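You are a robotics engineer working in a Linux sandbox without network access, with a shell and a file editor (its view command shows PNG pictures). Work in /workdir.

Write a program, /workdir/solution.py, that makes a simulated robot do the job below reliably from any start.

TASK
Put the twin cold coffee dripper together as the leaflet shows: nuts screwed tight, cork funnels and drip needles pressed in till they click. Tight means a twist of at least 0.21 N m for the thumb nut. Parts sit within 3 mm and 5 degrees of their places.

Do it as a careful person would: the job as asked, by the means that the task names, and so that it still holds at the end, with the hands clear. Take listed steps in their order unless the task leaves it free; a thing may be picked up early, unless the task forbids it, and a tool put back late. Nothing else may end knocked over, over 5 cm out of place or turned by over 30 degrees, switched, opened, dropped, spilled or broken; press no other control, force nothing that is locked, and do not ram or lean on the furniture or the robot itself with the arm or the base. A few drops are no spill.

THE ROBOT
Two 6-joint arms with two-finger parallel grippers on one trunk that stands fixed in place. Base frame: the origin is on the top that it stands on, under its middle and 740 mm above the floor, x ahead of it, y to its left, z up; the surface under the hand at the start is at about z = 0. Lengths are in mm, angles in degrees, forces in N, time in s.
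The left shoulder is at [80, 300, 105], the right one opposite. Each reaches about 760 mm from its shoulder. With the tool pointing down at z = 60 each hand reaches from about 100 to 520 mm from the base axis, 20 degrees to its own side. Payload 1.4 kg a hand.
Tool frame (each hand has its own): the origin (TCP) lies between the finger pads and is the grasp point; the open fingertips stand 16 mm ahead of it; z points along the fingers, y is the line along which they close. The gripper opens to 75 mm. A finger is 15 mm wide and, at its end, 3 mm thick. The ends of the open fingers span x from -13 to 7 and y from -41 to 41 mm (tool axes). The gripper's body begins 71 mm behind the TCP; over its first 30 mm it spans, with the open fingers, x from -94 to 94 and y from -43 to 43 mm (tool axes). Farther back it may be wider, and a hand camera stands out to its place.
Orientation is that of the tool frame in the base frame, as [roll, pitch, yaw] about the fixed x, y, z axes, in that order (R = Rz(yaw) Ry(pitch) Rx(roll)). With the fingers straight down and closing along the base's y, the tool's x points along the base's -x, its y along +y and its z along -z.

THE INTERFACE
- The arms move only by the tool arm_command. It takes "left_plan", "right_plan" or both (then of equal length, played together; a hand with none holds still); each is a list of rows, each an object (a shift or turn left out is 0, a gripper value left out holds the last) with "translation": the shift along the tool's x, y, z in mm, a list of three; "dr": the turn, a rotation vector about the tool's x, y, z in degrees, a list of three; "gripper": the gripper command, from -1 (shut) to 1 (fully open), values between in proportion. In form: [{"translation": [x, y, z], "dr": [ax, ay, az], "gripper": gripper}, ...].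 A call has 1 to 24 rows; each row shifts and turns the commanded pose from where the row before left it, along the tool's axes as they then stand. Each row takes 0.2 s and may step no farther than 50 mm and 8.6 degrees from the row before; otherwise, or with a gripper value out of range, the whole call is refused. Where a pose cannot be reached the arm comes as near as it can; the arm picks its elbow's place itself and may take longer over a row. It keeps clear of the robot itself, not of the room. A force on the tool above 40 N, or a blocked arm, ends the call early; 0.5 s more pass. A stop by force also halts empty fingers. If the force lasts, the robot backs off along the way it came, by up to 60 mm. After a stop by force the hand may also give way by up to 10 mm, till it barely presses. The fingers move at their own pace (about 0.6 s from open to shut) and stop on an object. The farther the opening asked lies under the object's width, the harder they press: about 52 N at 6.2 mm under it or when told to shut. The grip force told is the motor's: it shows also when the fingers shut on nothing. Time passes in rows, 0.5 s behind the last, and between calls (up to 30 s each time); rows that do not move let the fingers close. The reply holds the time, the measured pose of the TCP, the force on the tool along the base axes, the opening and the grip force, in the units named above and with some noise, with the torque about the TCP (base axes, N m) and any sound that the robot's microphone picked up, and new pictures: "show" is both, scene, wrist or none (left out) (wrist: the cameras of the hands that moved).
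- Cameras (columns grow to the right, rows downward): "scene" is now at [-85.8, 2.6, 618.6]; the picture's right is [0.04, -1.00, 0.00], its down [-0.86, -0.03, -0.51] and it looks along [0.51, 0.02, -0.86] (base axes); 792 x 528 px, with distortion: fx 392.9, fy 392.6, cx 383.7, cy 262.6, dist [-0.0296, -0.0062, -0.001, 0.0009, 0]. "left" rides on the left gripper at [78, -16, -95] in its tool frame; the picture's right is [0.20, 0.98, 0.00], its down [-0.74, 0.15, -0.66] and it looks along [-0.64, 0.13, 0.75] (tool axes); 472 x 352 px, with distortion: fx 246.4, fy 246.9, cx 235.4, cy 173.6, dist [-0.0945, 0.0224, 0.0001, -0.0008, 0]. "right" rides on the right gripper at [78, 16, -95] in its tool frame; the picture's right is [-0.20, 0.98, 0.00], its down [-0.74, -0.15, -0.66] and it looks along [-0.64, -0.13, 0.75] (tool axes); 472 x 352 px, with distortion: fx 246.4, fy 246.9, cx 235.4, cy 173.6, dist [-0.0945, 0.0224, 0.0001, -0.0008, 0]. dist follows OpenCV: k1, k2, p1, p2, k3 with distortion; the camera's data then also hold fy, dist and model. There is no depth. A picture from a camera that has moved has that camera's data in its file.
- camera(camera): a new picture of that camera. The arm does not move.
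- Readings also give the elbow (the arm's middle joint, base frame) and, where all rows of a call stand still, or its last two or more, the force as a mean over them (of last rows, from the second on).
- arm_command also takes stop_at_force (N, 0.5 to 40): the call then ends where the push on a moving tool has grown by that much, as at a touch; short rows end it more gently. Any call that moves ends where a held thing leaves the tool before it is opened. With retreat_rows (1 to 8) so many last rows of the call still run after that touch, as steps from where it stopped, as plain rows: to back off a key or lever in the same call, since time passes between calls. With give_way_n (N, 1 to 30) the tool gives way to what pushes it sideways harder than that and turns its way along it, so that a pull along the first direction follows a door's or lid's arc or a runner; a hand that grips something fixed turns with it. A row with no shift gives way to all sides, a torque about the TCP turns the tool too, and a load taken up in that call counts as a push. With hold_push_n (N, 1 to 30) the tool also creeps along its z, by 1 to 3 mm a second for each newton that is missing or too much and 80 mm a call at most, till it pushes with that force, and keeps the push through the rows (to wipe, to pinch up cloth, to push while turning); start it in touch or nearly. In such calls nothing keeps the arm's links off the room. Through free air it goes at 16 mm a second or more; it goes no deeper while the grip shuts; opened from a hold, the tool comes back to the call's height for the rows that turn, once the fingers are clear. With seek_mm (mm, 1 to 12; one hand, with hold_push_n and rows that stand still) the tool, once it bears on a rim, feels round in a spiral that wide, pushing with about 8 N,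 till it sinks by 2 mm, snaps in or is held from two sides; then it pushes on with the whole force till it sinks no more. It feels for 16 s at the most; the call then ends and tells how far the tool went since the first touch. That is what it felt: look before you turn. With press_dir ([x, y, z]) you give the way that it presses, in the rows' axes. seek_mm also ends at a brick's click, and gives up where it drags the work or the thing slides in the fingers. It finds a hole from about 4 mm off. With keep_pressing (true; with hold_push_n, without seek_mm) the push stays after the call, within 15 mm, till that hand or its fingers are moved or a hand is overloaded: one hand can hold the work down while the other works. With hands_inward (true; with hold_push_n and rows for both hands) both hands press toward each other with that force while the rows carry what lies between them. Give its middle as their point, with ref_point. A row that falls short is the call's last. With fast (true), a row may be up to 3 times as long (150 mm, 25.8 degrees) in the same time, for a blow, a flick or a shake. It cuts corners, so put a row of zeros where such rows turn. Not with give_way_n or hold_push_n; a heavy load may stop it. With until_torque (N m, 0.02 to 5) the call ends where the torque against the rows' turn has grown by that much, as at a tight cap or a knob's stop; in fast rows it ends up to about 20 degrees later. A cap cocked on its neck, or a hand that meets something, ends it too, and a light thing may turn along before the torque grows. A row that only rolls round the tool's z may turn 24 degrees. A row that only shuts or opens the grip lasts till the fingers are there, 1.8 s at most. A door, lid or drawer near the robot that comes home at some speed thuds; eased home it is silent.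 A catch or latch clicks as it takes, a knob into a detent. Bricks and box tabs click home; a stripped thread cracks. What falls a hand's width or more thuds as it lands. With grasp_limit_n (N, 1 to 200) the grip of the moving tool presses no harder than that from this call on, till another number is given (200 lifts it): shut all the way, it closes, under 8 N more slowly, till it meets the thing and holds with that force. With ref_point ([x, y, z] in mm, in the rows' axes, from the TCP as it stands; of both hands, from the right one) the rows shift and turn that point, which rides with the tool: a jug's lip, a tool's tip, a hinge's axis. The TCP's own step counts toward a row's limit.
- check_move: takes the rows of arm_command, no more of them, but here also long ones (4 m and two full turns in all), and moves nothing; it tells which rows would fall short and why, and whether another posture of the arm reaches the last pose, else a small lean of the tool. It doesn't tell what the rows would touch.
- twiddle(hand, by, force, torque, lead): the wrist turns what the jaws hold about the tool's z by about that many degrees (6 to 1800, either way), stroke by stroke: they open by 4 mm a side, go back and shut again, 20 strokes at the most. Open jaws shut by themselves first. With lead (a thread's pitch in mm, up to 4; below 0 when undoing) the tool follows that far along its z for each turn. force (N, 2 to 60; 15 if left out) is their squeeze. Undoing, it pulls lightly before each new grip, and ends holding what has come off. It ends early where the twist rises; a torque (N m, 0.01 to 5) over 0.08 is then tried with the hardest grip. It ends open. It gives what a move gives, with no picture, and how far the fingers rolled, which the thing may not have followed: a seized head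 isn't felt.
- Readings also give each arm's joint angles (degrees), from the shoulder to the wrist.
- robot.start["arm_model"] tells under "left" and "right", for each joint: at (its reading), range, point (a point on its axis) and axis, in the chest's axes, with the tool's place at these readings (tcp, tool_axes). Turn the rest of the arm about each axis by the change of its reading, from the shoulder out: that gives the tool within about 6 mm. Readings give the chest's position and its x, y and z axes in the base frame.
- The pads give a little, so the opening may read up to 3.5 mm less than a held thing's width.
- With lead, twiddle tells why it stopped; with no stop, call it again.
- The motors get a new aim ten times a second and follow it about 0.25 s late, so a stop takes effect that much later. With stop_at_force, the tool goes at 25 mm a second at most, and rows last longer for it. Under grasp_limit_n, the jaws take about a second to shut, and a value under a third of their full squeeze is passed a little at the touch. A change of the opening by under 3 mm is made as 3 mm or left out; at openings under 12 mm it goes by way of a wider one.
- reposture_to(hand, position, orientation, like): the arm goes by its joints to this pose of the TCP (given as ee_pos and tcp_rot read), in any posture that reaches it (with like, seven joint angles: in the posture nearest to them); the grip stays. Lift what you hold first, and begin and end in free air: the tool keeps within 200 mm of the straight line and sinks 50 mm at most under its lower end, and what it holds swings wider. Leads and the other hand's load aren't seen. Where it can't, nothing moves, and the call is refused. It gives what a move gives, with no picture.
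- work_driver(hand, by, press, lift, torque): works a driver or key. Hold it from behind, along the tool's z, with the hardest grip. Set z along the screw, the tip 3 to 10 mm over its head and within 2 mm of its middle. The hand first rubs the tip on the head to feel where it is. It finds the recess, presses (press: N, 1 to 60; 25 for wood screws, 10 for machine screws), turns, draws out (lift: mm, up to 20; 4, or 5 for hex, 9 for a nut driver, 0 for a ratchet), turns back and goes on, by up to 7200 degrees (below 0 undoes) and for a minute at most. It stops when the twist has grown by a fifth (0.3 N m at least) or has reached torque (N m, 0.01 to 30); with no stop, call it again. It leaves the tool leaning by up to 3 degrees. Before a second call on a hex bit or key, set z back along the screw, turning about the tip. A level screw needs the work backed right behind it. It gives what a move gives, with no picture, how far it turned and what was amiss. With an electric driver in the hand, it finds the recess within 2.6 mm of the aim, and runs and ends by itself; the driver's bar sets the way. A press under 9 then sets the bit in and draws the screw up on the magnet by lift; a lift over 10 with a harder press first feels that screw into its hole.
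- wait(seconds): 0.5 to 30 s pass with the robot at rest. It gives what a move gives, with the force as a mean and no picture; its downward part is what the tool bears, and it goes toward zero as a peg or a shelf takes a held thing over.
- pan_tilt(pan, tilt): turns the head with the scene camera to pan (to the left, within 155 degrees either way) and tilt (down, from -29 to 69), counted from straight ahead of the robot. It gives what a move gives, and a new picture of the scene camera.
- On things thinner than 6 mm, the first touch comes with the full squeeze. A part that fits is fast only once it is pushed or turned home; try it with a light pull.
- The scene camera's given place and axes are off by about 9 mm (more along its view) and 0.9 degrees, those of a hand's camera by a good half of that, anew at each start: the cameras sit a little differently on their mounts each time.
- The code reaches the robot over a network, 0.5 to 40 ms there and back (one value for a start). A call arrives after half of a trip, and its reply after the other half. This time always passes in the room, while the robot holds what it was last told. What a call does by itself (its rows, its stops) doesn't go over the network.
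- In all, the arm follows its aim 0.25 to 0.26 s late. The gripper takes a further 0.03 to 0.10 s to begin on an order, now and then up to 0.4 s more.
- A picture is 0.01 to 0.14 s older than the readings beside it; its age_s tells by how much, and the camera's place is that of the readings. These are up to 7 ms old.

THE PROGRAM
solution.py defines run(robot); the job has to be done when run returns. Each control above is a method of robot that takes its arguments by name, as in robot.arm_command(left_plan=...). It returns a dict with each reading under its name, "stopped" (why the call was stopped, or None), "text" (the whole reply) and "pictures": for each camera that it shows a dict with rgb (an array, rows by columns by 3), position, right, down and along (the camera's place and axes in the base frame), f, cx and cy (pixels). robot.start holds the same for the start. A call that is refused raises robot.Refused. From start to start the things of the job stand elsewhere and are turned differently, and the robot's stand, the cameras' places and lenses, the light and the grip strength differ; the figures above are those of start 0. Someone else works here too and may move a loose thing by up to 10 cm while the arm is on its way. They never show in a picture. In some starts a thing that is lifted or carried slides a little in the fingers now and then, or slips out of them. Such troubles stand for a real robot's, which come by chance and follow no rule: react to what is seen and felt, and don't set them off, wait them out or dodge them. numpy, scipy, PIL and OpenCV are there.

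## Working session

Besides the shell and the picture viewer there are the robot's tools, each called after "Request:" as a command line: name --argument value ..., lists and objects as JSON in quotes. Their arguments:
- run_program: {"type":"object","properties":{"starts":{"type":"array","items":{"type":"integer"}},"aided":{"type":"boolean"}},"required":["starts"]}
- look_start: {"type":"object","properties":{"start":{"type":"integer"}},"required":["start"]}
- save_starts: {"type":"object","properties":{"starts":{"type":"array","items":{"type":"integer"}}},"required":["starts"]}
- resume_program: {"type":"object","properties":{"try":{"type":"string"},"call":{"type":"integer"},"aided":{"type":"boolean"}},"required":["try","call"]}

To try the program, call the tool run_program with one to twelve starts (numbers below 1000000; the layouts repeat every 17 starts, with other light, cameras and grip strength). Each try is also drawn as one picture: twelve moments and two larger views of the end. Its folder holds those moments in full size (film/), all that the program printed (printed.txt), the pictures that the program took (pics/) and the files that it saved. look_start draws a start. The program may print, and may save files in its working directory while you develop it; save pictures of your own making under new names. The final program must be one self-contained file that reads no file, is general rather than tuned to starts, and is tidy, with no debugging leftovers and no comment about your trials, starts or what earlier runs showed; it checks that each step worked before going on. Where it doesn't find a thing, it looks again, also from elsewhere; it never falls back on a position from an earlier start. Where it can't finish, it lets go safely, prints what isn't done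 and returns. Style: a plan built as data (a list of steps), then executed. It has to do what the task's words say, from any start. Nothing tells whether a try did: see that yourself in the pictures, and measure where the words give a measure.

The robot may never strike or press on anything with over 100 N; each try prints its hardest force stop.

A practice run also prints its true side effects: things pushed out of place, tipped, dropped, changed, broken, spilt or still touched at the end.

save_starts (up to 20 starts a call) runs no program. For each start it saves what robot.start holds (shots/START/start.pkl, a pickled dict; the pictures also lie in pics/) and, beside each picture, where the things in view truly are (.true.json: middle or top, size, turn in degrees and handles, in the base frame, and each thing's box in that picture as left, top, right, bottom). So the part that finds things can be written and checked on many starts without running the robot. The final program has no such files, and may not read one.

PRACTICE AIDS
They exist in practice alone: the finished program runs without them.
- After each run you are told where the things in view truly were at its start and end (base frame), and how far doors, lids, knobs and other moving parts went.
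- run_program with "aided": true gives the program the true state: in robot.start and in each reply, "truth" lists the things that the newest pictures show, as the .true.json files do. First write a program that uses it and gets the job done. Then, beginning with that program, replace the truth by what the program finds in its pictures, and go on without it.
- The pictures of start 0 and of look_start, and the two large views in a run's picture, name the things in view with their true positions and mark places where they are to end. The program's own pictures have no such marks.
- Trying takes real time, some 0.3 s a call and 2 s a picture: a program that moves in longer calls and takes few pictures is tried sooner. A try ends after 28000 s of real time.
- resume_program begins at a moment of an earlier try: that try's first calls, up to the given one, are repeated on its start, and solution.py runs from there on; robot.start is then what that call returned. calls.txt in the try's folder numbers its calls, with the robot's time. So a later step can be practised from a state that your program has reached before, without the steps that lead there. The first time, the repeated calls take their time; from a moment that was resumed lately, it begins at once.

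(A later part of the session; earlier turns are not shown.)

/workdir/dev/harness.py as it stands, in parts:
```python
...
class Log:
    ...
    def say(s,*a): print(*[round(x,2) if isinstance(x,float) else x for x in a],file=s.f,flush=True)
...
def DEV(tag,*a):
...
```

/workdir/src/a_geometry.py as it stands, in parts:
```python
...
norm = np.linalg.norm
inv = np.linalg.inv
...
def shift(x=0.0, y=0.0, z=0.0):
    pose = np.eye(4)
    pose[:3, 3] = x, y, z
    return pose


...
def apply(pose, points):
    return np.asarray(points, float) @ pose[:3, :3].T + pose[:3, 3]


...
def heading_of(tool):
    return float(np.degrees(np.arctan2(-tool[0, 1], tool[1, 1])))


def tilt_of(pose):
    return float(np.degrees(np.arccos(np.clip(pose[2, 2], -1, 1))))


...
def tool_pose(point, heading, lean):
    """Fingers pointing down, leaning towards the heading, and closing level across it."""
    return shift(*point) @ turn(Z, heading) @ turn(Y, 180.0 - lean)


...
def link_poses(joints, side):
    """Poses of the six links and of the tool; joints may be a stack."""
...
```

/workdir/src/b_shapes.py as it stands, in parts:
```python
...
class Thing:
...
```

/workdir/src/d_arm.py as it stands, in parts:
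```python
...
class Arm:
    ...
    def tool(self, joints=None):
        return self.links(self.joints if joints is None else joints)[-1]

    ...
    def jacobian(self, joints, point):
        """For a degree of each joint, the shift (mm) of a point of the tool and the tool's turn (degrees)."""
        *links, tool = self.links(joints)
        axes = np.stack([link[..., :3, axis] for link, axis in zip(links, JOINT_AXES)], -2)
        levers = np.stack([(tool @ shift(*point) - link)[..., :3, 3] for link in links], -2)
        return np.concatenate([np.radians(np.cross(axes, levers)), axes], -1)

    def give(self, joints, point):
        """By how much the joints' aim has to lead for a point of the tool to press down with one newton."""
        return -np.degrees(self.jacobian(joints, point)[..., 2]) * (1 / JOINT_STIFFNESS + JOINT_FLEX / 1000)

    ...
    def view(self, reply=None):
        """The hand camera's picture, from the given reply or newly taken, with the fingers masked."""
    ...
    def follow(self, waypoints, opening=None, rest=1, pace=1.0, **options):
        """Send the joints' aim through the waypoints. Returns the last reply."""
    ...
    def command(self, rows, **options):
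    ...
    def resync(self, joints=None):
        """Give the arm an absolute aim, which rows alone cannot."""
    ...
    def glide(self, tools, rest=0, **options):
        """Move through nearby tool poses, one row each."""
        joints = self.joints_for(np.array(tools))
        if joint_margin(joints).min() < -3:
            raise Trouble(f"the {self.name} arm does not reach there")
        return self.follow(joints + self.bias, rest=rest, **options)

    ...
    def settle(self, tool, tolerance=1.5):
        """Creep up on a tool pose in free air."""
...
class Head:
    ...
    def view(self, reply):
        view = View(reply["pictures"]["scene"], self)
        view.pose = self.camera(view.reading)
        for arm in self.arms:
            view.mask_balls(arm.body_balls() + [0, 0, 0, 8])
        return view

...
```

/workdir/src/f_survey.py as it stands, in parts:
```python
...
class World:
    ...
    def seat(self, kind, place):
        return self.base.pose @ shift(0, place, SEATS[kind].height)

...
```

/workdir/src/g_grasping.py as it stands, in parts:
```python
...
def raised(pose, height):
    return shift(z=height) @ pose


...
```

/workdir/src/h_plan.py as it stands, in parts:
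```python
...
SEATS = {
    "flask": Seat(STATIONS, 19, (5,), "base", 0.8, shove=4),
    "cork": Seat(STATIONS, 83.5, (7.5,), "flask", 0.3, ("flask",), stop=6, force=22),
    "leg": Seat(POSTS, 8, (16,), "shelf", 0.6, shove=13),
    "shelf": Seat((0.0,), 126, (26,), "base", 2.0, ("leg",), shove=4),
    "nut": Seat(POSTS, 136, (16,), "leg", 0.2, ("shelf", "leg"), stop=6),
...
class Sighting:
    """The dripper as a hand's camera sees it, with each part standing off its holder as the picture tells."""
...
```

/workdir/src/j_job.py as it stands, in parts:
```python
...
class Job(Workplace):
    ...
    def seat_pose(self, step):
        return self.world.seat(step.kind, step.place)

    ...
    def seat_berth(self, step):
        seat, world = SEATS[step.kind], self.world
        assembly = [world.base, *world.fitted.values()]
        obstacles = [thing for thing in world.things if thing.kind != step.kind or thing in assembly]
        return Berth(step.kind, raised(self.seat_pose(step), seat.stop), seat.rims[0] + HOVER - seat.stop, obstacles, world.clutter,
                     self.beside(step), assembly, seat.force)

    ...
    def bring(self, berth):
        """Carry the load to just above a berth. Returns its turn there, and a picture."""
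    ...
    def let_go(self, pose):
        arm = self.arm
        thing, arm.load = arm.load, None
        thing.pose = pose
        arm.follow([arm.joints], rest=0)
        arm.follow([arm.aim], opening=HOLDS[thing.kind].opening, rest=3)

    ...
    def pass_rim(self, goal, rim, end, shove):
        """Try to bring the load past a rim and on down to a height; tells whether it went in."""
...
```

```bash
cd /workdir; sed -n '/state_71.pkl/,/state_113.pkl/p' runs/039_start0/log.txt | grep pic; cat dev/mont.py; sed -n '/fit the left cork/,/state_71.pkl/p' runs/039_start0/log.txt | grep -E 'inhand|locate|goal|lower|press|VERIFY|truth|SLID|pinp|gripped' | cut -c1-180
```

```text
   pic v033_approach.jpg
   pic v034_look.jpg
   pic v035_inhand.jpg
   pic v036_inhand.jpg
   pic v037_inhand.jpg
   pic v038_seat.jpg
   pic v039_inhand.jpg
   pic v040_inhand.jpg
   pic v041_seat.jpg
import sys
from PIL import Image, ImageDraw
def mont(files,out,cols=3,scale=1.0):
    ims=[Image.open(f).convert('RGB') for f in files]
    ims=[i.resize((int(i.width*scale),int(i.height*scale)),Image.LANCZOS) for i in ims]
    w=max(i.width for i in ims);h=max(i.height for i in ims)
    M=Image.new('RGB',(w*cols,h*((len(ims)+cols-1)//cols)))
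    for k,i in enumerate(ims):
        ImageDraw.Draw(i).text((3,3),files[k].split('/')[-1],fill=(255,0,255))
        M.paste(i,((k%cols)*w,(k//cols)*h))
    M.save(out)
if __name__=='__main__': mont(sys.argv[4:],sys.argv[1],int(sys.argv[2]),float(sys.argv[3]))
pinpoint [-0.17 -0.14  0.24  0.  ]
   truth cork [106.0, 101.0, 8.0] [0.0, 16.0] tilt 0 yaw 166.0 | believed-true [3.17 4.94] 0.2 tilt 0.0
gripped 54.6 [-0.05 -0.78 -1.04 -0.    0.11  0.2 ]
inhand [-0.06 -0.22 -0.03 -0.25 -0.59  0.04] 0.79 [-0.17 -0.23  0.11 -0.27 -0.71  0.05] 0.79
   truth cork [104.0, 89.0, 98.0] [89.0, 107.0] tilt 2 yaw 165.0 | believed-true [3.22 4.99] 1.8 tilt 1.7
   pic v027_inhand.jpg
inhand [-0.02 -0.27 -0.   -0.34 -0.52  0.06] 0.76 [-0.33 -0.27  0.38 -0.37 -0.78  0.06] 0.78
   truth cork [358.0, 7.0, 134.0] [120.0, 148.0] tilt 10 yaw 125.0 | believed-true [5.77 2.69] 5.5 tilt 9.9
   pic v028_inhand.jpg
inhand [ 0.07 -0.18 -0.12 -0.3  -0.45  0.05] 0.78 [ 0.02 -0.18 -0.06 -0.3  -0.55  0.05] 0.77
   truth cork [371.0, 19.0, 113.0] [104.0, 121.0] tilt 1 yaw 125.0 | believed-true [4.19 3.67] -0.5 tilt 0.6
   pic v029_inhand.jpg
locate [-1.5   0.64 -0.85  0.17 -0.11 -0.14] 0.85 {('flask', 50.0): array([0.12, 0.51])}
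goal [0. 0. 0.] [-1.37  1.16 -0.85  0.17 -0.11 -0.14]
lower [ 0.53  0.59  2.11 -0.23  0.28 -0.06] 4 9
press 19 [373.97  24.46  81.66] 0.18
press 19 [374.13  23.93  81.58] 0.37
press 19 [374.26  23.95  81.11] 0.76
press 22 [374.    24.07  79.63] 1.05
locate [-1.41  0.58 -0.4   0.05 -0.02 -0.14] 0.83 {}
VERIFY fit the left cork [ 0.23  0.35  0.28  0.35 -0.05  0.  ] [0.41 0.34 0.43 0.47 0.42 0.  ] 0.83
   truth cork [370.0, 21.0, 92.0] [84.0, 100.0] tilt 0 yaw 124.0 | believed-true [5.53 1.87] -0.5 tilt 0.0
```

```bash
cd /workdir; R=runs/039_start0; python3 dev/mont.py /tmp/m.png 2 0.8 $R/v035_inhand.jpg $R/v036_inhand.jpg $R/v037_inhand.jpg $R/v038_seat.jpg
```

```text
(no output)
```

View /tmp/m.png

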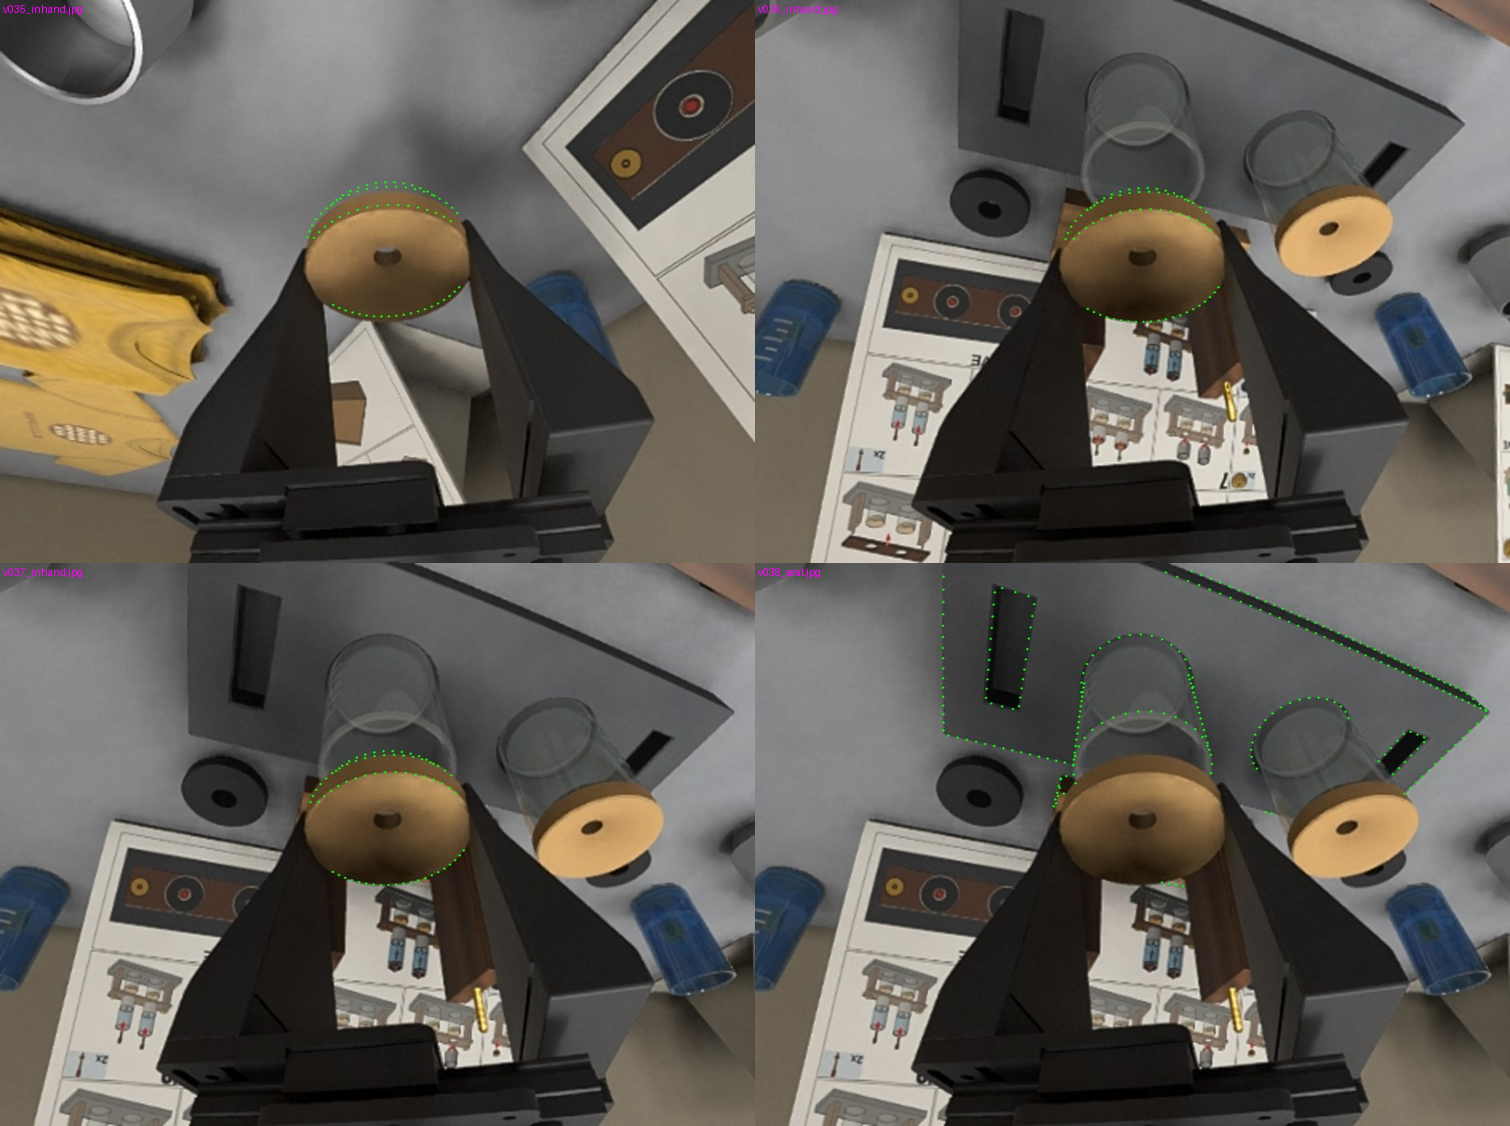

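```bash
cd /workdir; cat > dev/x2.py <<'EOF'
arm=job.arm;seat=SEATS['cork'];spin,view=job.bring(job.seat_berth(step));goal=Sighting(job.world,view,step).seat()@spin
job.pass_rim(goal,7.5,6,3);thing=arm.load;grasp=inv(arm.grip)
job.let_go(job.seat_pose(step)@spin)
tip=np.array([4.5,0,16.5]);lean=180-tilt_of(grasp)
T=lambda h: goal@tool_pose((0,0,16+h),heading_of(grasp),lean)@shift(*-tip)
arm.glide([T(0),T(10),T(16)],rest=1,show='wrist');DEV('view','rel',arm.view(arm.reply),[Thing('cork',raised(goal,6.5))],[])
arm.follow([arm.aim],opening=26,rest=3);arm.settle(T(12));arm.glide([T(8),T(5)])
W=lambda: apply(arm.tool(),tip)-goal[:3,3]
LOG.say('X',W())
start=arm.joints;give=arm.give(start,tip);arm.clicked=False
for F in (6,12):
    arm.follow([start+F*give],rest=0);LOG.say('X',F,W(),arm.clicked)
way, spin = (give @ arm.jacobian(start, tip)).reshape(2, 3) @ link_poses(arm.aim, arm.side)[-1][:3, :3]
for force in (19, 19, 19, 22, 22, 26, 26, 30):
    if arm.clicked: break
    arm.command([{"dr": (0.7 * spin).tolist()}] * 3, hold_push_n=force, press_dir=(way / norm(way)).tolist());LOG.say('X',force,W(),arm.clicked)
arm.resync(start);arm.glide([T(20),T(35)],rest=1,show='wrist');DEV('view','rel',arm.view(arm.reply),[Thing('cork',raised(goal,0))],[])
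EOF
echo "{'resume':'039_start0/state_97.pkl','exp':'x2.py'}" > dev/conf.txt
```

```text
(no output)
```

Request:
resume_program --try "039_start0" --call 97

```text
start 0: the program ran to its end; ended at 230 s after 18 calls; force stops 0; side effects: none; picture: runs/042_start0/film.png
truly, at the start (base frame, mm): dripper shelf middle [245.0, -30.0, 17.0], turned -90.0 degrees; dripper leg middle [490.0, 20.0, 76.0], turned -90.0 degrees; coffee flask middle [113.0, -52.0, 36.0], turned -65.0 degrees; grounds cup middle [398.0, 277.0, 34.0], turned -13.0 degrees; mesh filter middle [231.0, 335.0, 30.0], turned 12.0 degrees; water tank middle [506.0, 275.0, 48.0], turned -175.0 degrees; tank lid middle [464.0, 172.0, 8.0], turned 104.0 degrees; dripper leg middle [490.0, -80.0, 76.0], turned -90.0 degrees; coffee flask middle [235.0, -333.0, 36.0], turned -85.0 degrees; grounds cup middle [339.0, -254.0, 34.0], turned -24.0 degrees; mesh filter middle [132.0, -232.0, 30.0], turned -8.0 degrees; water tank middle [653.0, -326.0, 48.0], turned -99.0 degrees; tank lid middle [477.0, -155.0, 8.0], turned -170.0 degrees; cork funnel middle [106.0, 101.0, 8.0], turned 166.0 degrees; thumb nut middle [200.0, 244.0, 8.0], turned -12.0 degrees; drip needle middle [230.0, -217.0, 52.0], turned 90.0 degrees
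truly, at the end (base frame, mm): dripper shelf middle [245.0, -30.0, 17.0], turned -90.0 degrees; dripper leg middle [490.0, 20.0, 76.0], turned -90.0 degrees; coffee flask middle [370.0, 21.0, 55.0], turned -106.0 degrees; grounds cup middle [398.0, 277.0, 34.0], turned -13.0 degrees; mesh filter middle [231.0, 335.0, 30.0], turned 12.0 degrees; water tank middle [506.0, 275.0, 48.0], turned -175.0 degrees; tank lid middle [464.0, 172.0, 8.0], turned 104.0 degrees; dripper leg middle [490.0, -80.0, 76.0], turned -90.0 degrees; coffee flask middle [369.0, -81.0, 55.0], turned -16.0 degrees; grounds cup middle [339.0, -254.0, 34.0], turned -24.0 degrees; mesh filter middle [132.0, -232.0, 30.0], turned -8.0 degrees; water tank middle [653.0, -326.0, 48.0], turned -99.0 degrees; tank lid middle [477.0, -155.0, 8.0], turned -170.0 degrees; cork funnel middle [370.0, 21.0, 92.0], turned 124.0 degrees; thumb nut middle [200.0, 244.0, 8.0], turned -12.0 degrees; drip needle middle [230.0, -217.0, 52.0], turned 90.0 degrees
```

```bash
cd /workdir; cut -c1-150 runs/042_start0/log.txt | tail -32
```

```text
inhand [ 0.44 -0.08 -0.52 -0.02  0.14  0.01] 0.8 [ 0.93 -0.03 -1.18 -0.01  0.6   0.  ] 0.78
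   pic v002_inhand.jpg
locate [ 0.27 -1.64 -0.84  0.46 -0.63 -0.13] 0.88 {}
   pic v003_seat.jpg
  #100 arm_command right t=214.3 real=3.3 rows=4 F=[1.9, 0.6, 1.2] w=53.1 
poise [ 0.07  0.89 -1.8 ]
  #101 arm_command right t=215.3 real=2.1 rows=2 F=[3.3, 2.4, 3.3] w=53.1 
lower [ 0.2   0.37  4.49 -0.28  0.31 -0.08] 4 9
  #102 arm_command right t=216.0 real=1.4 rows=1 F=[0.3, 1.2, 0.3] w=53.1 
  #103 arm_command right t=217.5 real=1.7 rows=4 F=[0.0, -0.3, -0.7] w=75.0 
  #104 arm_command right t=218.9 real=2.3 rows=4 F=[-3.2, -1.6, -1.5] w=75.0 
   pic v004_rel.jpg
  #105 arm_command right t=220.7 real=1.7 rows=4 F=[-2.3, -0.2, -0.3] w=25.8 
  #106 arm_command right t=221.4 real=1.9 rows=1 F=[1.7, 2.1, 1.7] w=25.8 
  #107 arm_command right t=222.3 real=1.3 rows=2 F=[2.9, 2.5, 2.8] w=25.8 
X [ 0.52  0.53 20.42]
  #108 arm_command right t=223.1 real=1.5 rows=1 F=[-2.6, -1.7, 3.6] w=25.8 
X 6 [ 0.22  0.62 16.01] False
  #109 arm_command right t=223.9 real=1.9 rows=1 F=[3.2, 2.2, 12.2] w=26.0 
X 12 [ 0.52  0.41 14.71] False
  #110 arm_command right t=225.1 real=2.5 rows=3 F=[-0.7, 0.2, 15.2] w=25.8 
X 19 [ 0.88  0.64 13.46] False
  #111 arm_command right t=226.2 real=2.5 rows=3 F=[-0.5, -0.4, 16.7] w=25.8 
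X 19 [ 0.91  0.47 13.03] False
  #112 arm_command right t=227.3 real=2.6 rows=3 F=[-2.0, -0.2, 17.0] w=25.8 
X 19 [ 0.71  0.56 12.63] False
  #113 arm_command right t=228.5 real=3.0 rows=3 F=[-2.5, -1.5, 18.8] w=25.8 {'heard': 'snap'}
X 22 [ 0.57  0.76 11.85] True
  #114 reposture_to right t=229.3 real=1.6 rows=0 F=[-4.3, -2.6, -2.0] w=25.8 
  #115 arm_command right t=230.4 real=2.2 rows=3 F=[-3.5, -2.0, -1.6] w=25.8 
   pic v005_rel.jpg
END sim 230.4 real 41 cpu 1
```

```bash
cd /workdir; sed -n '/state_462.pkl/,/state_483.pkl/p' runs/039_start1/log.txt | cut -c1-200 | grep -v '   pic' | tail -32; grep -E "^press|snap" runs/039_start[1367]/log.txt | cut -c1-140 | awk -F: '{print substr($1,6,10) $2 $3}' | grep -E " 2[01][0-9]\.| 19[0-9]\.|snap" | head -70
```

```text
inhand [ 0.01  0.04  0.08 -0.02  0.04  0.03] 0.65 [-0.12  0.06  0.28 -0.01  0.26  0.02] 0.65
   truth needle [366.0, 20.0, 331.0] [286.0, 375.0] tilt 3 yaw 120.0 | believed-true [-3.25 -2.48] -0.6 tilt 0.2
locate [-0.62  1.44 -1.47 -0.01  0.    0.  ] 0.12 {('shelf', 0.0): array([-0.39,  0.92])}
goal [0. 0. 0.] [-1.12  2.6  -1.47 -0.01  0.   -0.01]
  #471 arm_command left t=986.7 real=3.2 rows=4 F=[1.8, -2.5, 3.8] w=10.6 
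poise [-0.96 -0.62 -4.84]
  #472 arm_command left t=988.0 real=2.6 rows=4 F=[1.5, -2.2, 2.5] w=10.6 
poise [-0.43  0.5  -1.16]
  #473 arm_command left t=989.2 real=2.0 rows=3 F=[1.6, -1.8, 3.2] w=10.6 
lower [-0.14 -0.01 54.82 -0.09  0.08 -0.19] 56 58.5
  #474 arm_command left t=991.3 real=3.6 rows=8 F=[1.9, -1.9, 2.1] w=10.6 
lower [ 0.07  0.33 23.41 -0.05  0.05 -0.1 ] 24.0 29.0
  #475 camera left t=None real=0.8 rows=0 F=None w=None {'taken': ''}
inhand [-0.06  0.14  0.13 -0.07  0.15  0.1 ] 0.72 [-0.79  0.18  1.25 -0.03  0.65  0.04] 0.72
   truth needle [369.0, 22.0, 279.0] [234.0, 323.0] tilt 3 yaw 120.0 | believed-true [-4.08 -2.92] -0.1 tilt 0.1
locate [-0.84  1.21 -1.19  0.3   0.4   0.  ] 0.6 {('shelf', 0.0): array([-0.53,  0.77])}
goal [0. 0. 0.] [-1.52  2.18 -1.16  0.3   0.4  -0.01]
  #476 arm_command left t=993.0 real=2.6 rows=4 F=[1.1, -0.7, 2.2] w=10.6 
poise [0.14 1.27 2.8 ]
  #477 arm_command left t=994.3 real=2.0 rows=4 F=[1.0, -1.4, 0.3] w=10.6 
poise [ 0.51  0.89 -0.78]
  #478 arm_command left t=995.7 real=2.5 rows=4 F=[1.7, -1.5, 2.3] w=10.6 
poise [-0.02  0.08  0.65]
  #479 arm_command left t=996.8 real=2.0 rows=3 F=[2.6, -1.4, 2.5] w=10.6 
lower [-0.02 -0.84  7.65  0.36  0.48 -0.21] 10 12.5
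  #480 arm_command left t=998.0 real=4.0 rows=3 F=[0.6, 0.0, 1.2] w=10.6 
lower [ 0.5  -0.8   1.49 -0.24 -0.18 -0.2 ] -2.0 3.0
  #481 arm_command left t=999.7 real=8.8 rows=3 F=[-1.5, 1.0, -0.6] w=10.6 {'stopped': 'stopped in row 3 (left hand): the arm was blocked; the commanded pose is now the measured one', 'heard': 'snap',
TROUBLE fit the right needle the left arm was stopped: stopped in row 3 (left hand): the arm was blocked; the commanded pose is now the measured one
  #482 reposture_to left t=1000.5 real=2.9 rows=0 F=[1.9, -1.5, 2.0] w=10.6 {'stops so far': 1}
  #483 arm_command left t=1004.0 real=8.7 rows=15 F=[1.1, 0.8, -3.1] w=10.6 {'stops so far': 1}
STEP fit the right needle state_483.pkl sim 1004.0 real 1795
039_start1  #78 arm_command left t=198.3 real=2.8 rows=3 F=[-1.6, 1.5, 29.2] w=53.6 {'heard' 'snap'}
039_start1  #100 arm_command right t=243.5 real=2.7 rows=3 F=[-1.9, -1.4, 17.4] w=54.6 {'heard' 'snap'}
039_start1  #458 arm_command left t=961.2 real=4.1 rows=3 F=[-0.2, -1.1, 14.7] w=10.4 {'heard' 'snap'}
039_start1press 19 [364.4  120.7  204.65] 1.63
039_start3  #73 arm_command left t=179.4 real=2.1 rows=3 F=[-0.7, -0.3, 25.2] w=54.0 {'heard' 'snap'}
039_start3  #93 arm_command left t=210.7 real=2.3 rows=3 F=[1.9, -0.4, 19.6] w=54.8 {'heard' 'snap'}
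039_start3press 19 [369.9  324.36 204.86] 0.84
039_start3  #406 arm_command left t=856.6 real=4.2 rows=3 F=[0.8, -0.4, 16.2] w=10.6 {'heard' 'snap'}
039_start3press 19 [369.47 324.49 203.49] 1.24
039_start3press 19 [369.39 222.21 204.6 ] 1.21
039_start3  #430 arm_command left t=896.3 real=4.9 rows=3 F=[-0.7, 1.3, 13.9] w=10.6 {'heard' 'snap'}
039_start3press 19 [369.14 223.27 203.16] 1.62
039_start6  #65 arm_command right t=166.8 real=3.3 rows=3 F=[-0.8, -0.6, 18.7] w=54.6 {'heard' 'snap'}
039_start6  #84 arm_command right t=197.6 real=3.0 rows=3 F=[0.4, -0.4, 18.2] w=54.6 {'heard' 'snap'}
039_start6press 19 [ 377.77 -181.91  205.61] 2.3
039_start6  #473 arm_command right t=910.6 real=5.0 rows=3 F=[-0.4, -0.8, 14.5] w=10.5 {'heard' 'snap'}
039_start6press 19 [ 377.17 -181.98  204.05] 2.7
039_start6  #494 arm_command right t=947.5 real=5.0 rows=3 F=[0.7, 0.0, 13.9] w=10.5 {'heard' 'snap'}
039_start6press 19 [ 379.33 -283.06  206.02] 2.4
039_start7  #76 arm_command left t=198.5 real=2.9 rows=3 F=[0.8, -1.0, 18.1] w=54.5 {'heard' 'snap'}
039_start7  #97 arm_command left t=230.9 real=3.5 rows=3 F=[-1.8, 2.5, 23.8] w=53.8 {'heard' 'snap'}
039_start7press 19 [354.53 226.28 204.64] 1.12
039_start7  #596 arm_command left t=1080.1 real=4.3 rows=3 F=[-1.5, -1.5, 14.4] w=10.6 {'heard' 'snap'}
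039_start7press 19 [354.38 225.85 203.03] 1.4
039_start7  #619 arm_command left t=1119.5 real=5.9 rows=3 F=[-0.8, -0.1, 12.5] w=10.6 {'heard' 'snap'}
039_start7press 19 [354.84 127.59 206.04] 1.64
```

```bash
cd /workdir; for r in 1 3 6 7; do echo == $r; grep -E "^stroke|^twist|VERIFY tighten|STEP tighten" runs/039_start$r/log.txt | awk '/^twist/{if($2>1900||$2<150||$3>0.05)print;next}{print}' | cut -c1-140; done
```

```text
== 1
STEP tighten the left nut state_196.pkl sim 407.6 real 608
stroke left 73.88 28.0 50.0 140.0
twist 140.0 -0.03 [ 0.27  0.23 -0.7   0.91  0.09  0.3 ] [-0.05, -0.09, 0.05]
twist 1910.0 0.03 [ 0.08  0.38 -0.37  0.9  -0.25  0.33] [-0.03, -0.03, 0.01]
twist 1956.0 -0.02 [ 0.1   0.51 -0.51  0.81 -0.94 -0.08] [-0.07, -0.07, 0.05]
twist 2002.0 -0.02 [ 0.   -0.6   0.7  -0.27  0.08  0.04] [-0.03, -0.02, 0.08]
twist 2048.0 0.03 [ 0.09  0.28 -0.31  0.65 -0.18  0.38] [-0.03, -0.07, 0.03]
twist 2094.0 -0.01 [ 0.07  0.21 -0.21  0.47 -0.74  0.11] [-0.08, -0.02, 0.04]
twist 2140.0 0.01 [-0.12 -0.4   0.59 -0.09 -0.    0.25] [0.04, 0.04, 0.04]
twist 2186.0 0.34 [-0.01  0.1  -0.01  0.7  -0.    2.12] [0.01, -0.06, 0.37]
VERIFY tighten the left nut [ 0.04 -0.39  0.41  0.44  0.43  0.  ] [0.85 0.61 0.72 1.   0.96 0.  ] 0.46
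STEP tighten the right nut state_261.pkl sim 562.5 real 869
stroke right 77.91 28.0 110.0 140.0
twist 140.0 -0.04 [ 0.55  0.61 -1.43  1.44  0.21  0.25] [0.08, -0.04, 0.06]
twist 560.0 0.08 [ 0.65  0.62 -0.82  1.1  -0.18  0.88] [0.08, -0.08, 0.03]
twist 980.0 0.07 [ 0.59  1.12 -1.59  1.58 -0.05  0.83] [0.1, -0.08, 0.04]
twist 1400.0 0.06 [ 0.62  1.22 -1.74  1.69  0.05  0.77] [0.08, -0.06, 0.05]
twist 1772.0 0.06 [ 0.6   1.15 -1.39  1.55  0.58  0.77] [-0.02, 0.03, 0.06]
twist 1818.0 0.06 [ 0.68  1.71 -2.4   2.33  0.07  0.8 ] [0.01, -0.02, 0.09]
twist 1922.0 0.11 [ 0.72  0.81 -1.17  1.71  0.25  1.07] [0.0, -0.09, 0.06]
twist 1934.0 0.08 [ 0.56  1.12 -1.59  1.93 -0.25  0.93] [-0.02, -0.05, 0.07]
twist 1946.0 0.06 [ 0.67  0.95 -1.43  1.69 -0.3   0.78] [-0.05, 0.05, 0.07]
twist 1958.0 0.08 [ 0.72  0.93 -1.41  1.51 -0.36  0.94] [0.09, -0.04, 0.1]
twist 1970.0 0.02 [ 0.48 -0.14  0.21 -0.08  0.89  0.55] [-0.16, -0.02, 0.02]
twist 2016.0 -0.01 [ 0.52  0.08 -0.05  0.52  0.63  0.41] [-0.14, 0.16, 0.07]
twist 2062.0 0.12 [ 0.72  0.71 -0.91  1.37  0.39  1.17] [0.01, -0.1, 0.1]
twist 2074.0 0.1 [ 0.7   0.85 -1.08  1.38  0.06  1.05] [0.03, -0.02, 0.05]
twist 2086.0 0.08 [ 0.78  0.77 -1.03  1.27 -0.02  0.92] [0.15, -0.07, 0.08]
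twist 2098.0 0.06 [ 0.84  0.86 -1.14  1.19 -0.09  0.77] [0.13, -0.03, 0.08]
twist 2144.0 0.07 [ 0.54  0.25 -0.21  0.64  0.98  0.84] [-0.29, 0.18, 0.13]
twist 2156.0 0.13 [ 0.51  0.39 -0.49  1.    0.96  1.18] [0.0, 0.06, 0.15]
twist 2168.0 0.16 [0.66 0.06 0.01 0.69 0.94 1.36] [0.15, -0.08, 0.18]
twist 2180.0 0.34 [ 0.63  0.59 -0.68  1.39  1.05  2.42] [-0.1, 0.13, 0.41]
VERIFY tighten the right nut [-0.37  0.29 -0.16 -0.13 -0.09  0.  ] [0.88 0.37 0.59 0.86 0.8  0.  ] 0.5
== 3
STEP tighten the left nut state_166.pkl sim 343.4 real 504
stroke left 77.99 22.0 90.0 140.0
twist 140.0 0.03 [ 0.35  0.3  -0.29  0.24  0.16  0.64] [0.02, 0.05, 0.09]
twist 1910.0 0.03 [0.5  0.17 0.06 0.05 0.66 0.67] [0.05, 0.06, 0.05]
twist 1956.0 0.03 [0.36 0.12 0.05 0.27 0.02 0.64] [-0.01, -0.07, 0.06]
twist 2002.0 0.0 [ 0.31 -0.41  0.75 -0.78  0.68  0.5 ] [-0.03, 0.12, 0.07]
twist 2048.0 -0.01 [0.24 0.22 0.04 0.02 0.33 0.43] [0.01, 0.06, 0.09]
twist 2094.0 0.02 [ 0.47  0.63 -0.47  0.6   0.14  0.59] [0.1, -0.02, 0.07]
twist 2140.0 -0.03 [ 0.27 -0.7   0.67 -0.73  0.62  0.35] [0.06, 0.07, 0.04]
twist 2186.0 0.2 [ 0.38 -0.08 -0.07  0.27  0.56  1.62] [0.01, 0.0, 0.19]
twist 2198.0 0.33 [ 0.02  0.19 -0.4   0.83  0.13  2.4 ] [0.07, -0.06, 0.36]
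VERIFY tighten the left nut [ 0.31 -0.62  0.12  0.2   0.6   0.  ] [0.94 0.29 0.74 1.02 0.99 0.  ] 0.54
STEP tighten the right nut state_234.pkl sim 495.9 real 729
stroke left 77.14 22.0 50.0 140.0
twist 140.0 -0.05 [ 0.23  0.42 -0.67  0.7  -0.59  0.16] [-0.11, -0.08, 0.05]
twist 1910.0 0.03 [ 0.53  0.63 -0.95  1.49  0.03  0.49] [-0.06, 0.1, 0.08]
twist 1956.0 0.02 [ 0.68  0.85 -1.22  1.41 -0.55  0.42] [-0.1, -0.01, 0.05]
twist 2002.0 -0.01 [ 0.47  0.2  -0.43  0.61  0.82  0.28] [0.07, 0.12, 0.0]
twist 2048.0 0.05 [ 0.55  0.44 -0.79  1.16  0.23  0.64] [-0.05, 0.03, 0.07]
twist 2094.0 0.01 [ 0.66  0.64 -0.96  1.15 -0.31  0.4 ] [-0.12, -0.04, 0.02]
twist 2140.0 0.07 [ 0.53  0.09 -0.43  0.73  0.83  0.7 ] [-0.05, 0.06, 0.06]
twist 2152.0 0.09 [ 0.46 -0.06 -0.21  0.62  0.59  0.83] [-0.07, 0.08, 0.07]
twist 2164.0 0.16 [ 0.54 -0.39  0.14  0.43  0.6   1.23] [-0.12, 0.09, 0.15]
twist 2176.0 0.27 [ 0.61 -0.09 -0.25  0.85  0.63  1.9 ] [0.09, 0.11, 0.29]
twist 2188.0 0.25 [ 0.58  0.49 -1.02  1.51  0.35  1.73] [-0.17, 0.03, 0.23]
VERIFY tighten the right nut [-0.5  -0.52 -0.74  0.18 -1.12 -0.  ] [0.95 0.83 0.85 1.18 1.13 0.  ] 0.53
== 6
STEP tighten the left nut state_231.pkl sim 409.9 real 624
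stroke right 78.43 22.0 100.0 140.0
twist 140.0 0.04 [ 0.33  0.52 -0.86  1.02  0.37  0.68] [0.07, 0.04, 0.03]
twist 1910.0 0.0 [ 0.12  0.89 -1.16  1.27  0.38  0.28] [0.02, -0.08, 0.07]
twist 1956.0 0.01 [ 0.16  1.36 -1.78  1.87 -0.03  0.35] [0.05, -0.08, 0.04]
twist 2002.0 0.01 [ 0.11  0.39 -0.37  0.33  0.7   0.33] [0.01, 0.05, 0.05]
twist 2048.0 -0.0 [ 0.09  1.05 -1.18  1.22  0.33  0.27] [0.04, -0.08, 0.03]
twist 2094.0 -0.03 [ 0.06  1.55 -1.96  1.91 -0.24  0.11] [0.06, -0.09, 0.06]
twist 2140.0 -0.02 [-0.06  0.38 -0.53  0.48  0.5   0.19] [0.04, 0.07, 0.05]
twist 2186.0 0.28 [ 0.04  0.84 -1.21  1.5   0.78  1.86] [0.1, -0.1, 0.28]
twist 2198.0 0.46 [-0.07  1.03 -1.48  1.95  0.6   2.93] [0.19, -0.2, 0.6]
STEP tighten the left nut state_277.pkl sim 521.8 real 830
stroke right 78.43 22.0 100.0 140.0
twist 2244.0 0.31 [ 0.06 -0.47  0.31 -0.13  0.58  2.23] [-0.24, 0.08, 0.3]
VERIFY tighten the left nut [-0.26 -0.33  0.64 -0.44 -0.44 -0.  ] [0.71 0.72 0.79 0.94 0.95 0.  ] 0.54
STEP tighten the right nut state_299.pkl sim 563.8 real 902
stroke right 78.7 22.0 60.0 140.0
twist 140.0 0.02 [ 0.27  0.87 -0.12  0.48 -0.95  0.59] [0.0, 0.11, 0.07]
twist 1910.0 -0.04 [-0.15  0.57 -0.01  0.47 -0.88 -0.16] [0.15, 0.02, 0.07]
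twist 1956.0 -0.05 [ 0.15  0.39  0.17  0.16 -1.02 -0.08] [0.01, -0.04, 0.07]
twist 2002.0 -0.06 [-0.27 -0.66  1.46 -0.65 -0.26 -0.03] [0.03, -0.05, 0.04]
twist 2048.0 -0.04 [-0.12  0.26  0.41  0.38 -0.84  0.14] [0.14, 0.04, 0.05]
twist 2094.0 -0.03 [ 0.18  0.42  0.15  0.31 -1.18  0.19] [0.02, -0.01, 0.06]
twist 2140.0 -0.03 [-0.03 -0.4   1.25 -0.82  0.01  0.21] [0.08, -0.02, 0.05]
twist 2186.0 0.1 [ 0.25  0.61  0.1   0.39 -0.15  0.94] [0.23, 0.07, 0.24]
twist 2198.0 0.13 [ 0.28  0.61  0.14  0.44 -0.23  1.13] [0.21, 0.04, 0.18]
twist 2210.0 0.18 [ 0.27  0.5   0.26  0.4  -0.44  1.39] [0.12, -0.01, 0.21]
twist 2222.0 0.18 [ 0.21  0.28  0.47  0.25 -0.62  1.4 ] [0.26, -0.12, 0.28]
twist 2234.0 0.24 [ 0.22  0.23  0.53  0.22 -0.78  1.74] [0.08, -0.07, 0.29]
twist 2246.0 0.44 [-0.35 -0.38  1.42 -1.6  -0.04  2.88] [0.11, 0.14, 0.57]
VERIFY tighten the right nut [-0.4   0.08  0.53 -0.54 -1.62  0.  ] [0.75 0.64 0.79 1.18 0.98 0.  ] 0.52
== 7
STEP tighten the left nut state_323.pkl sim 534.9 real 814
stroke left 77.11 16.0 70.0 140.0
twist 140.0 -0.03 [-0.    0.54 -0.06 -0.18  0.44  0.31] [0.07, -0.01, 0.04]
twist 1910.0 -0.01 [-0.14  0.27  0.07 -0.19  0.41 -0.09] [0.05, 0.14, 0.06]
twist 1956.0 0.03 [-0.32  0.87 -0.66  0.45  0.07 -0.28] [0.04, -0.02, 0.02]
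twist 2002.0 -0.0 [ 0.02  0.07  0.2  -0.58  0.6   0.11] [0.05, 0.07, 0.1]
twist 2048.0 0.02 [-0.16  0.52 -0.31  0.01  0.62  0.27] [0.07, 0.07, 0.06]
twist 2094.0 -0.02 [-0.2   0.47 -0.32  0.26  0.42  0.04] [0.1, -0.07, 0.01]
twist 2140.0 0.0 [-0.11  0.53 -0.18 -0.32  0.35 -0.16] [0.08, 0.14, 0.09]
twist 2186.0 0.21 [-0.07  0.45 -0.17 -0.06  0.74  1.32] [0.08, -0.01, 0.22]
twist 2198.0 0.36 [-0.16  0.87 -0.69  0.63  0.47  2.18] [0.02, -0.13, 0.31]
VERIFY tighten the left nut [-0.11 -0.78  1.1   0.56 -0.21  0.  ] [0.85 0.49 0.9  1.19 1.12 0.  ] 0.54
STEP tighten the right nut state_407.pkl sim 718.0 real 1170
stroke left 73.98 28.0 30.0 140.0
twist 140.0 0.1 [ 0.33  1.64 -1.32  0.37 -0.64  1.01] [0.03, 0.17, 0.02]
twist 420.0 0.08 [ 0.5   1.54 -2.17  1.2  -0.47  0.84] [-0.08, 0.02, 0.02]
twist 1910.0 -0.04 [ 0.32  1.51 -1.84  2.15 -1.04  0.28] [0.0, 0.11, 0.05]
twist 1956.0 -0.08 [ 0.43  1.72 -2.12  1.23 -1.94  0.02] [-0.02, 0.19, 0.08]
twist 2002.0 -0.06 [-0.12  0.92 -0.87  1.47  0.27  0.17] [0.04, 0.08, 0.04]
twist 2048.0 -0.05 [ 0.34  1.53 -1.84  2.38 -1.25  0.19] [-0.06, 0.06, 0.03]
twist 2094.0 -0.02 [ 0.49  1.89 -2.37  1.59 -2.38  0.4 ] [0.18, 0.16, 0.03]
twist 2140.0 -0.06 [ 0.07  0.81 -0.59  1.13  0.46  0.12] [0.07, 0.13, 0.05]
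twist 2186.0 0.24 [ 0.29  1.36 -1.31  2.13 -0.84  1.87] [0.1, -0.05, 0.39]
twist 2198.0 0.48 [ 0.41  1.52 -1.6   2.44 -0.76  3.25] [0.07, -0.03, 0.58]
VERIFY tighten the right nut [-0.48 -0.51 -0.15  0.25 -0.83  0.  ] [0.41 0.88 0.61 0.91 0.99 0.  ] 0.52
```

```bash
cd /workdir; sed -n '/STEP fit the left leg/,/STEP fit the right leg/p' runs/039_start7/log.txt | grep -E '^(take|pinp|gripped|inhand|SLID|locate|goal|shove|lower|VERIFY|TROUBLE|bring)|truth' | cut -c1-150 | head -75
```

```text
take leg [479.01 223.71   4.  ] left 57.69 30.0 1.4
pinpoint [ 1.49  0.08 -1.77 -0.07]
   truth leg [490.0, 220.0, 76.0] [4.0, 148.0] tilt 0 yaw -90.0 | believed-true [-10.36   5.98] -1.8 tilt 0.0
gripped 15.2 [-1.69 -0.11 -2.31  0.06 -0.33 -0.06]
inhand [-0.59  0.23 -0.11  0.21 -0.05 -0.13] 0.68 [ 2.55  0.19  5.19  0.02 -0.87 -0.06] 0.68
   truth leg [441.0, 222.0, 177.0] [105.0, 250.0] tilt 1 yaw -90.0 | believed-true [-9.84  4.84] -1.3 tilt 1.3
bring 28.24 -0.15
inhand [-0.47  0.32  0.03  0.11  0.25 -0.29] 0.84 [-1.31  0.34 -1.1   0.14  0.28 -0.27] 0.88
   truth leg [323.0, 283.0, 187.0] [115.0, 259.0] tilt 1 yaw -91.0 | believed-true [-10.09   4.79] -1.9 tilt 0.3
inhand [-0.43  0.34 -0.01  0.13 -0.   -0.3 ] 0.75 [-1.25  0.34 -1.32  0.14 -0.05 -0.27] 0.81
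   truth leg [367.0, 282.0, 109.0] [37.0, 181.0] tilt 0 yaw -90.0 | believed-true [-10.44   5.95] -2.1 tilt 0.3
locate [-3.04  1.34 -0.74 -0.03  0.07  0.29] 0.9 {('flask', 50.0): array([0.74, 0.89])}
goal [0. 0. 0.] [-3.04  1.32 -0.74 -0.03  0.07  0.29]
shove 5 14.73
shove 9 14.04
shove 13 13.56
lower [-3.58 -1.21 12.62 -0.25  0.41 -0.14] 10 12.5
inhand [-0.32  0.36 -0.02  0.06  0.31 -0.27] 0.77 [-1.04  0.35 -1.47  0.07  0.31 -0.28] 0.84
   truth leg [365.0, 285.0, 105.0] [33.0, 177.0] tilt 0 yaw -90.0 | believed-true [-10.32   5.66] -1.7 tilt 0.3
locate [-2.66  1.92 -0.5  -0.03  0.04  0.28] 0.84 {('flask', 50.0): array([0.72, 0.61])}
goal [-0.81  0.74  0.  ] [-3.48  2.65 -0.5  -0.03  0.04  0.28]
shove 5 14.49
shove 9 13.81
shove 13 12.93
lower [-2.84 -2.11 12.38 -0.16  0.44 -0.19] 10 12.5
shove 5 13.1
shove 9 12.42
shove 13 11.12
lower [ 5.94 -0.66  9.7  -0.18 -1.73 -0.04] -2.0 3.0
inhand [ 0.23  0.53 -0.14 -0.12  0.64 -0.17] 0.53 [-0.61  0.28 -2.33 -0.07  4.64  0.05] 0.8
   truth leg [362.0, 286.0, 103.0] [29.0, 177.0] tilt 5 yaw -90.0 | believed-true [-8.13  5.52] -0.6 tilt 0.2
SLID [-8.65  0.44  2.64]
locate [-2.98  1.17 -0.22  0.05  0.09  0.43] 0.81 {('flask', 50.0): array([0.46, 0.97])}
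goal [ 0.14 -1.55  0.  ] [-2.84 -0.4  -0.22  0.05  0.09  0.43]
shove 5 15.57
shove 9 14.68
shove 13 14.08
lower [-3.56  0.29 13.24 -0.14  0.2   0.09] 10 12.5
inhand [-0.21  0.05 -0.02  0.01  0.18 -0.01] 0.82 [ 1.44  0.11  3.29 -0.01  0.41  0.03] 0.79
   truth leg [365.0, 284.0, 102.0] [30.0, 175.0] tilt 1 yaw -90.0 | believed-true [-10.38   5.71] -0.2 tilt 0.2
locate [-3.33  1.29 -0.22 -0.05  0.17  0.3 ] 0.91 {('flask', 50.0): array([0.44, 0.81])}
goal [1.16 1.51 0.  ] [-2.19  2.79 -0.22 -0.05  0.17  0.3 ]
shove 5 15.14
shove 9 14.27
shove 13 13.77
lower [-4.21 -1.34 12.82 -0.2   0.41 -0.18] 10 12.5
inhand [-0.2   0.   -0.07  0.04  0.35  0.07] 0.81 [1.24 0.11 3.58 0.07 1.06 0.07] 0.79
   truth leg [365.0, 287.0, 101.0] [29.0, 174.0] tilt 2 yaw -90.0 | believed-true [-10.71   4.42] 0.0 tilt 0.7
locate [-3.69 -0.08 -0.08  0.06  0.17  0.35] 0.89 {('flask', 50.0): array([0.47, 1.15])}
goal [-2.17 -0.38  0.  ] [-5.85 -0.5  -0.06  0.06  0.17  0.35]
shove 5 15.23
shove 9 14.54
shove 13 13.46
lower [-3.03 -0.7  12.61 -0.14  0.21 -0.03] 10 12.5
inhand [-0.2   0.03 -0.07 -0.04  0.14  0.04] 0.81 [ 1.4   0.09  3.24 -0.05  0.42  0.09] 0.78
   truth leg [363.0, 284.0, 103.0] [30.0, 175.0] tilt 1 yaw -90.0 | believed-true [-10.68   5.48] 0.5 tilt 0.2
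locate [-3.05  1.12 -0.23 -0.06  0.21  0.35] 0.92 {('flask', 50.0): array([0.42, 0.89])}
goal [ 2.08 -1.32  0.  ] [-0.97 -0.21 -0.23 -0.06  0.21  0.35]
shove 5 14.9
shove 9 14.44
shove 13 13.45
lower [-3.59 -0.62 12.7  -0.34  0.29  0.05] 10 12.5
inhand [-0.14 -0.   -0.16 -0.08  0.23  0.07] 0.8 [ 0.87  0.25  3.86  0.15  2.65 -0.16] 0.76
   truth leg [367.0, 284.0, 101.0] [28.0, 174.0] tilt 2 yaw -90.0 | believed-true [-10.48   5.51] 0.1 tilt 0.6
locate [-3.47  1.08 -0.42 -0.02  0.13  0.32] 0.93 {('flask', 50.0): array([0.52, 0.9 ])}
goal [-0.7  2.6  0. ] [-4.19  3.66 -0.41 -0.02  0.13  0.32]
shove 5 15.92
shove 9 15.04
shove 13 14.03
lower [ 0.26 -0.46 12.88 -0.11 -0.45  0.1 ] 10 12.5
inhand [-0.12 -0.01 -0.01  0.    0.43  0.11] 0.8 [1.14 0.13 3.69 0.08 1.6  0.06] 0.78
   truth leg [365.0, 287.0, 103.0] [30.0, 175.0] tilt 1 yaw -90.0 | believed-true [-10.43   5.72] 0.4 tilt 0.1
TROUBLE fit the left leg the leg does not go in
bring 27.52 -0.14
inhand [-0.2   0.    0.05 -0.05  0.48  0.16] 0.86 [0.88 0.17 3.82 0.03 1.7  0.1 ] 0.84
```

```bash
cd /workdir; R=runs/039_start7; sed -n '/STEP fit the left leg/,/STEP fit the right leg/p' $R/log.txt | grep pic | head -8; grep -E "thing (base|leg)|errors" $R/log.txt; python3 dev/mont.py /tmp/m.png 2 0.9 $(sed -n '/STEP fit the left leg/,/STEP fit the right leg/p' $R/log.txt | grep pic | sed -n '2p;5,6p;8p' | awk -v R=$R '{print R"/"$2}')
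```

```text
   pic v044_approach.jpg
   pic v045_look.jpg
   pic v046_inhand.jpg
   pic v047_inhand.jpg
   pic v048_inhand.jpg
   pic v049_seat.jpg
   pic v050_inhand.jpg
   pic v051_seat.jpg
   thing base [359.03 173.98  -0.  ] -0.2
   thing leg rack [480.42 173.62  -0.  ] 0.0
   thing leg [479.01 223.71   4.  ] 1.4
   thing leg [479.7  123.85   4.  ] 0.2
   errors left [ 0.17 -0.27  0.01  0.84  1.08 -2.72 -7.05  8.01  0.43  0.07  0.05  0.11 -0.03  0.    0.03  0.09  0.3  -0.11 -0.4 ]
   errors right [  0.17  -0.51  -0.18  -1.5   -0.58   2.51 -13.41   0.14  -0.83  -0.23  -0.32   0.11  -0.03  -0.     0.09   0.16  -0.21   0.66   0.66]
```

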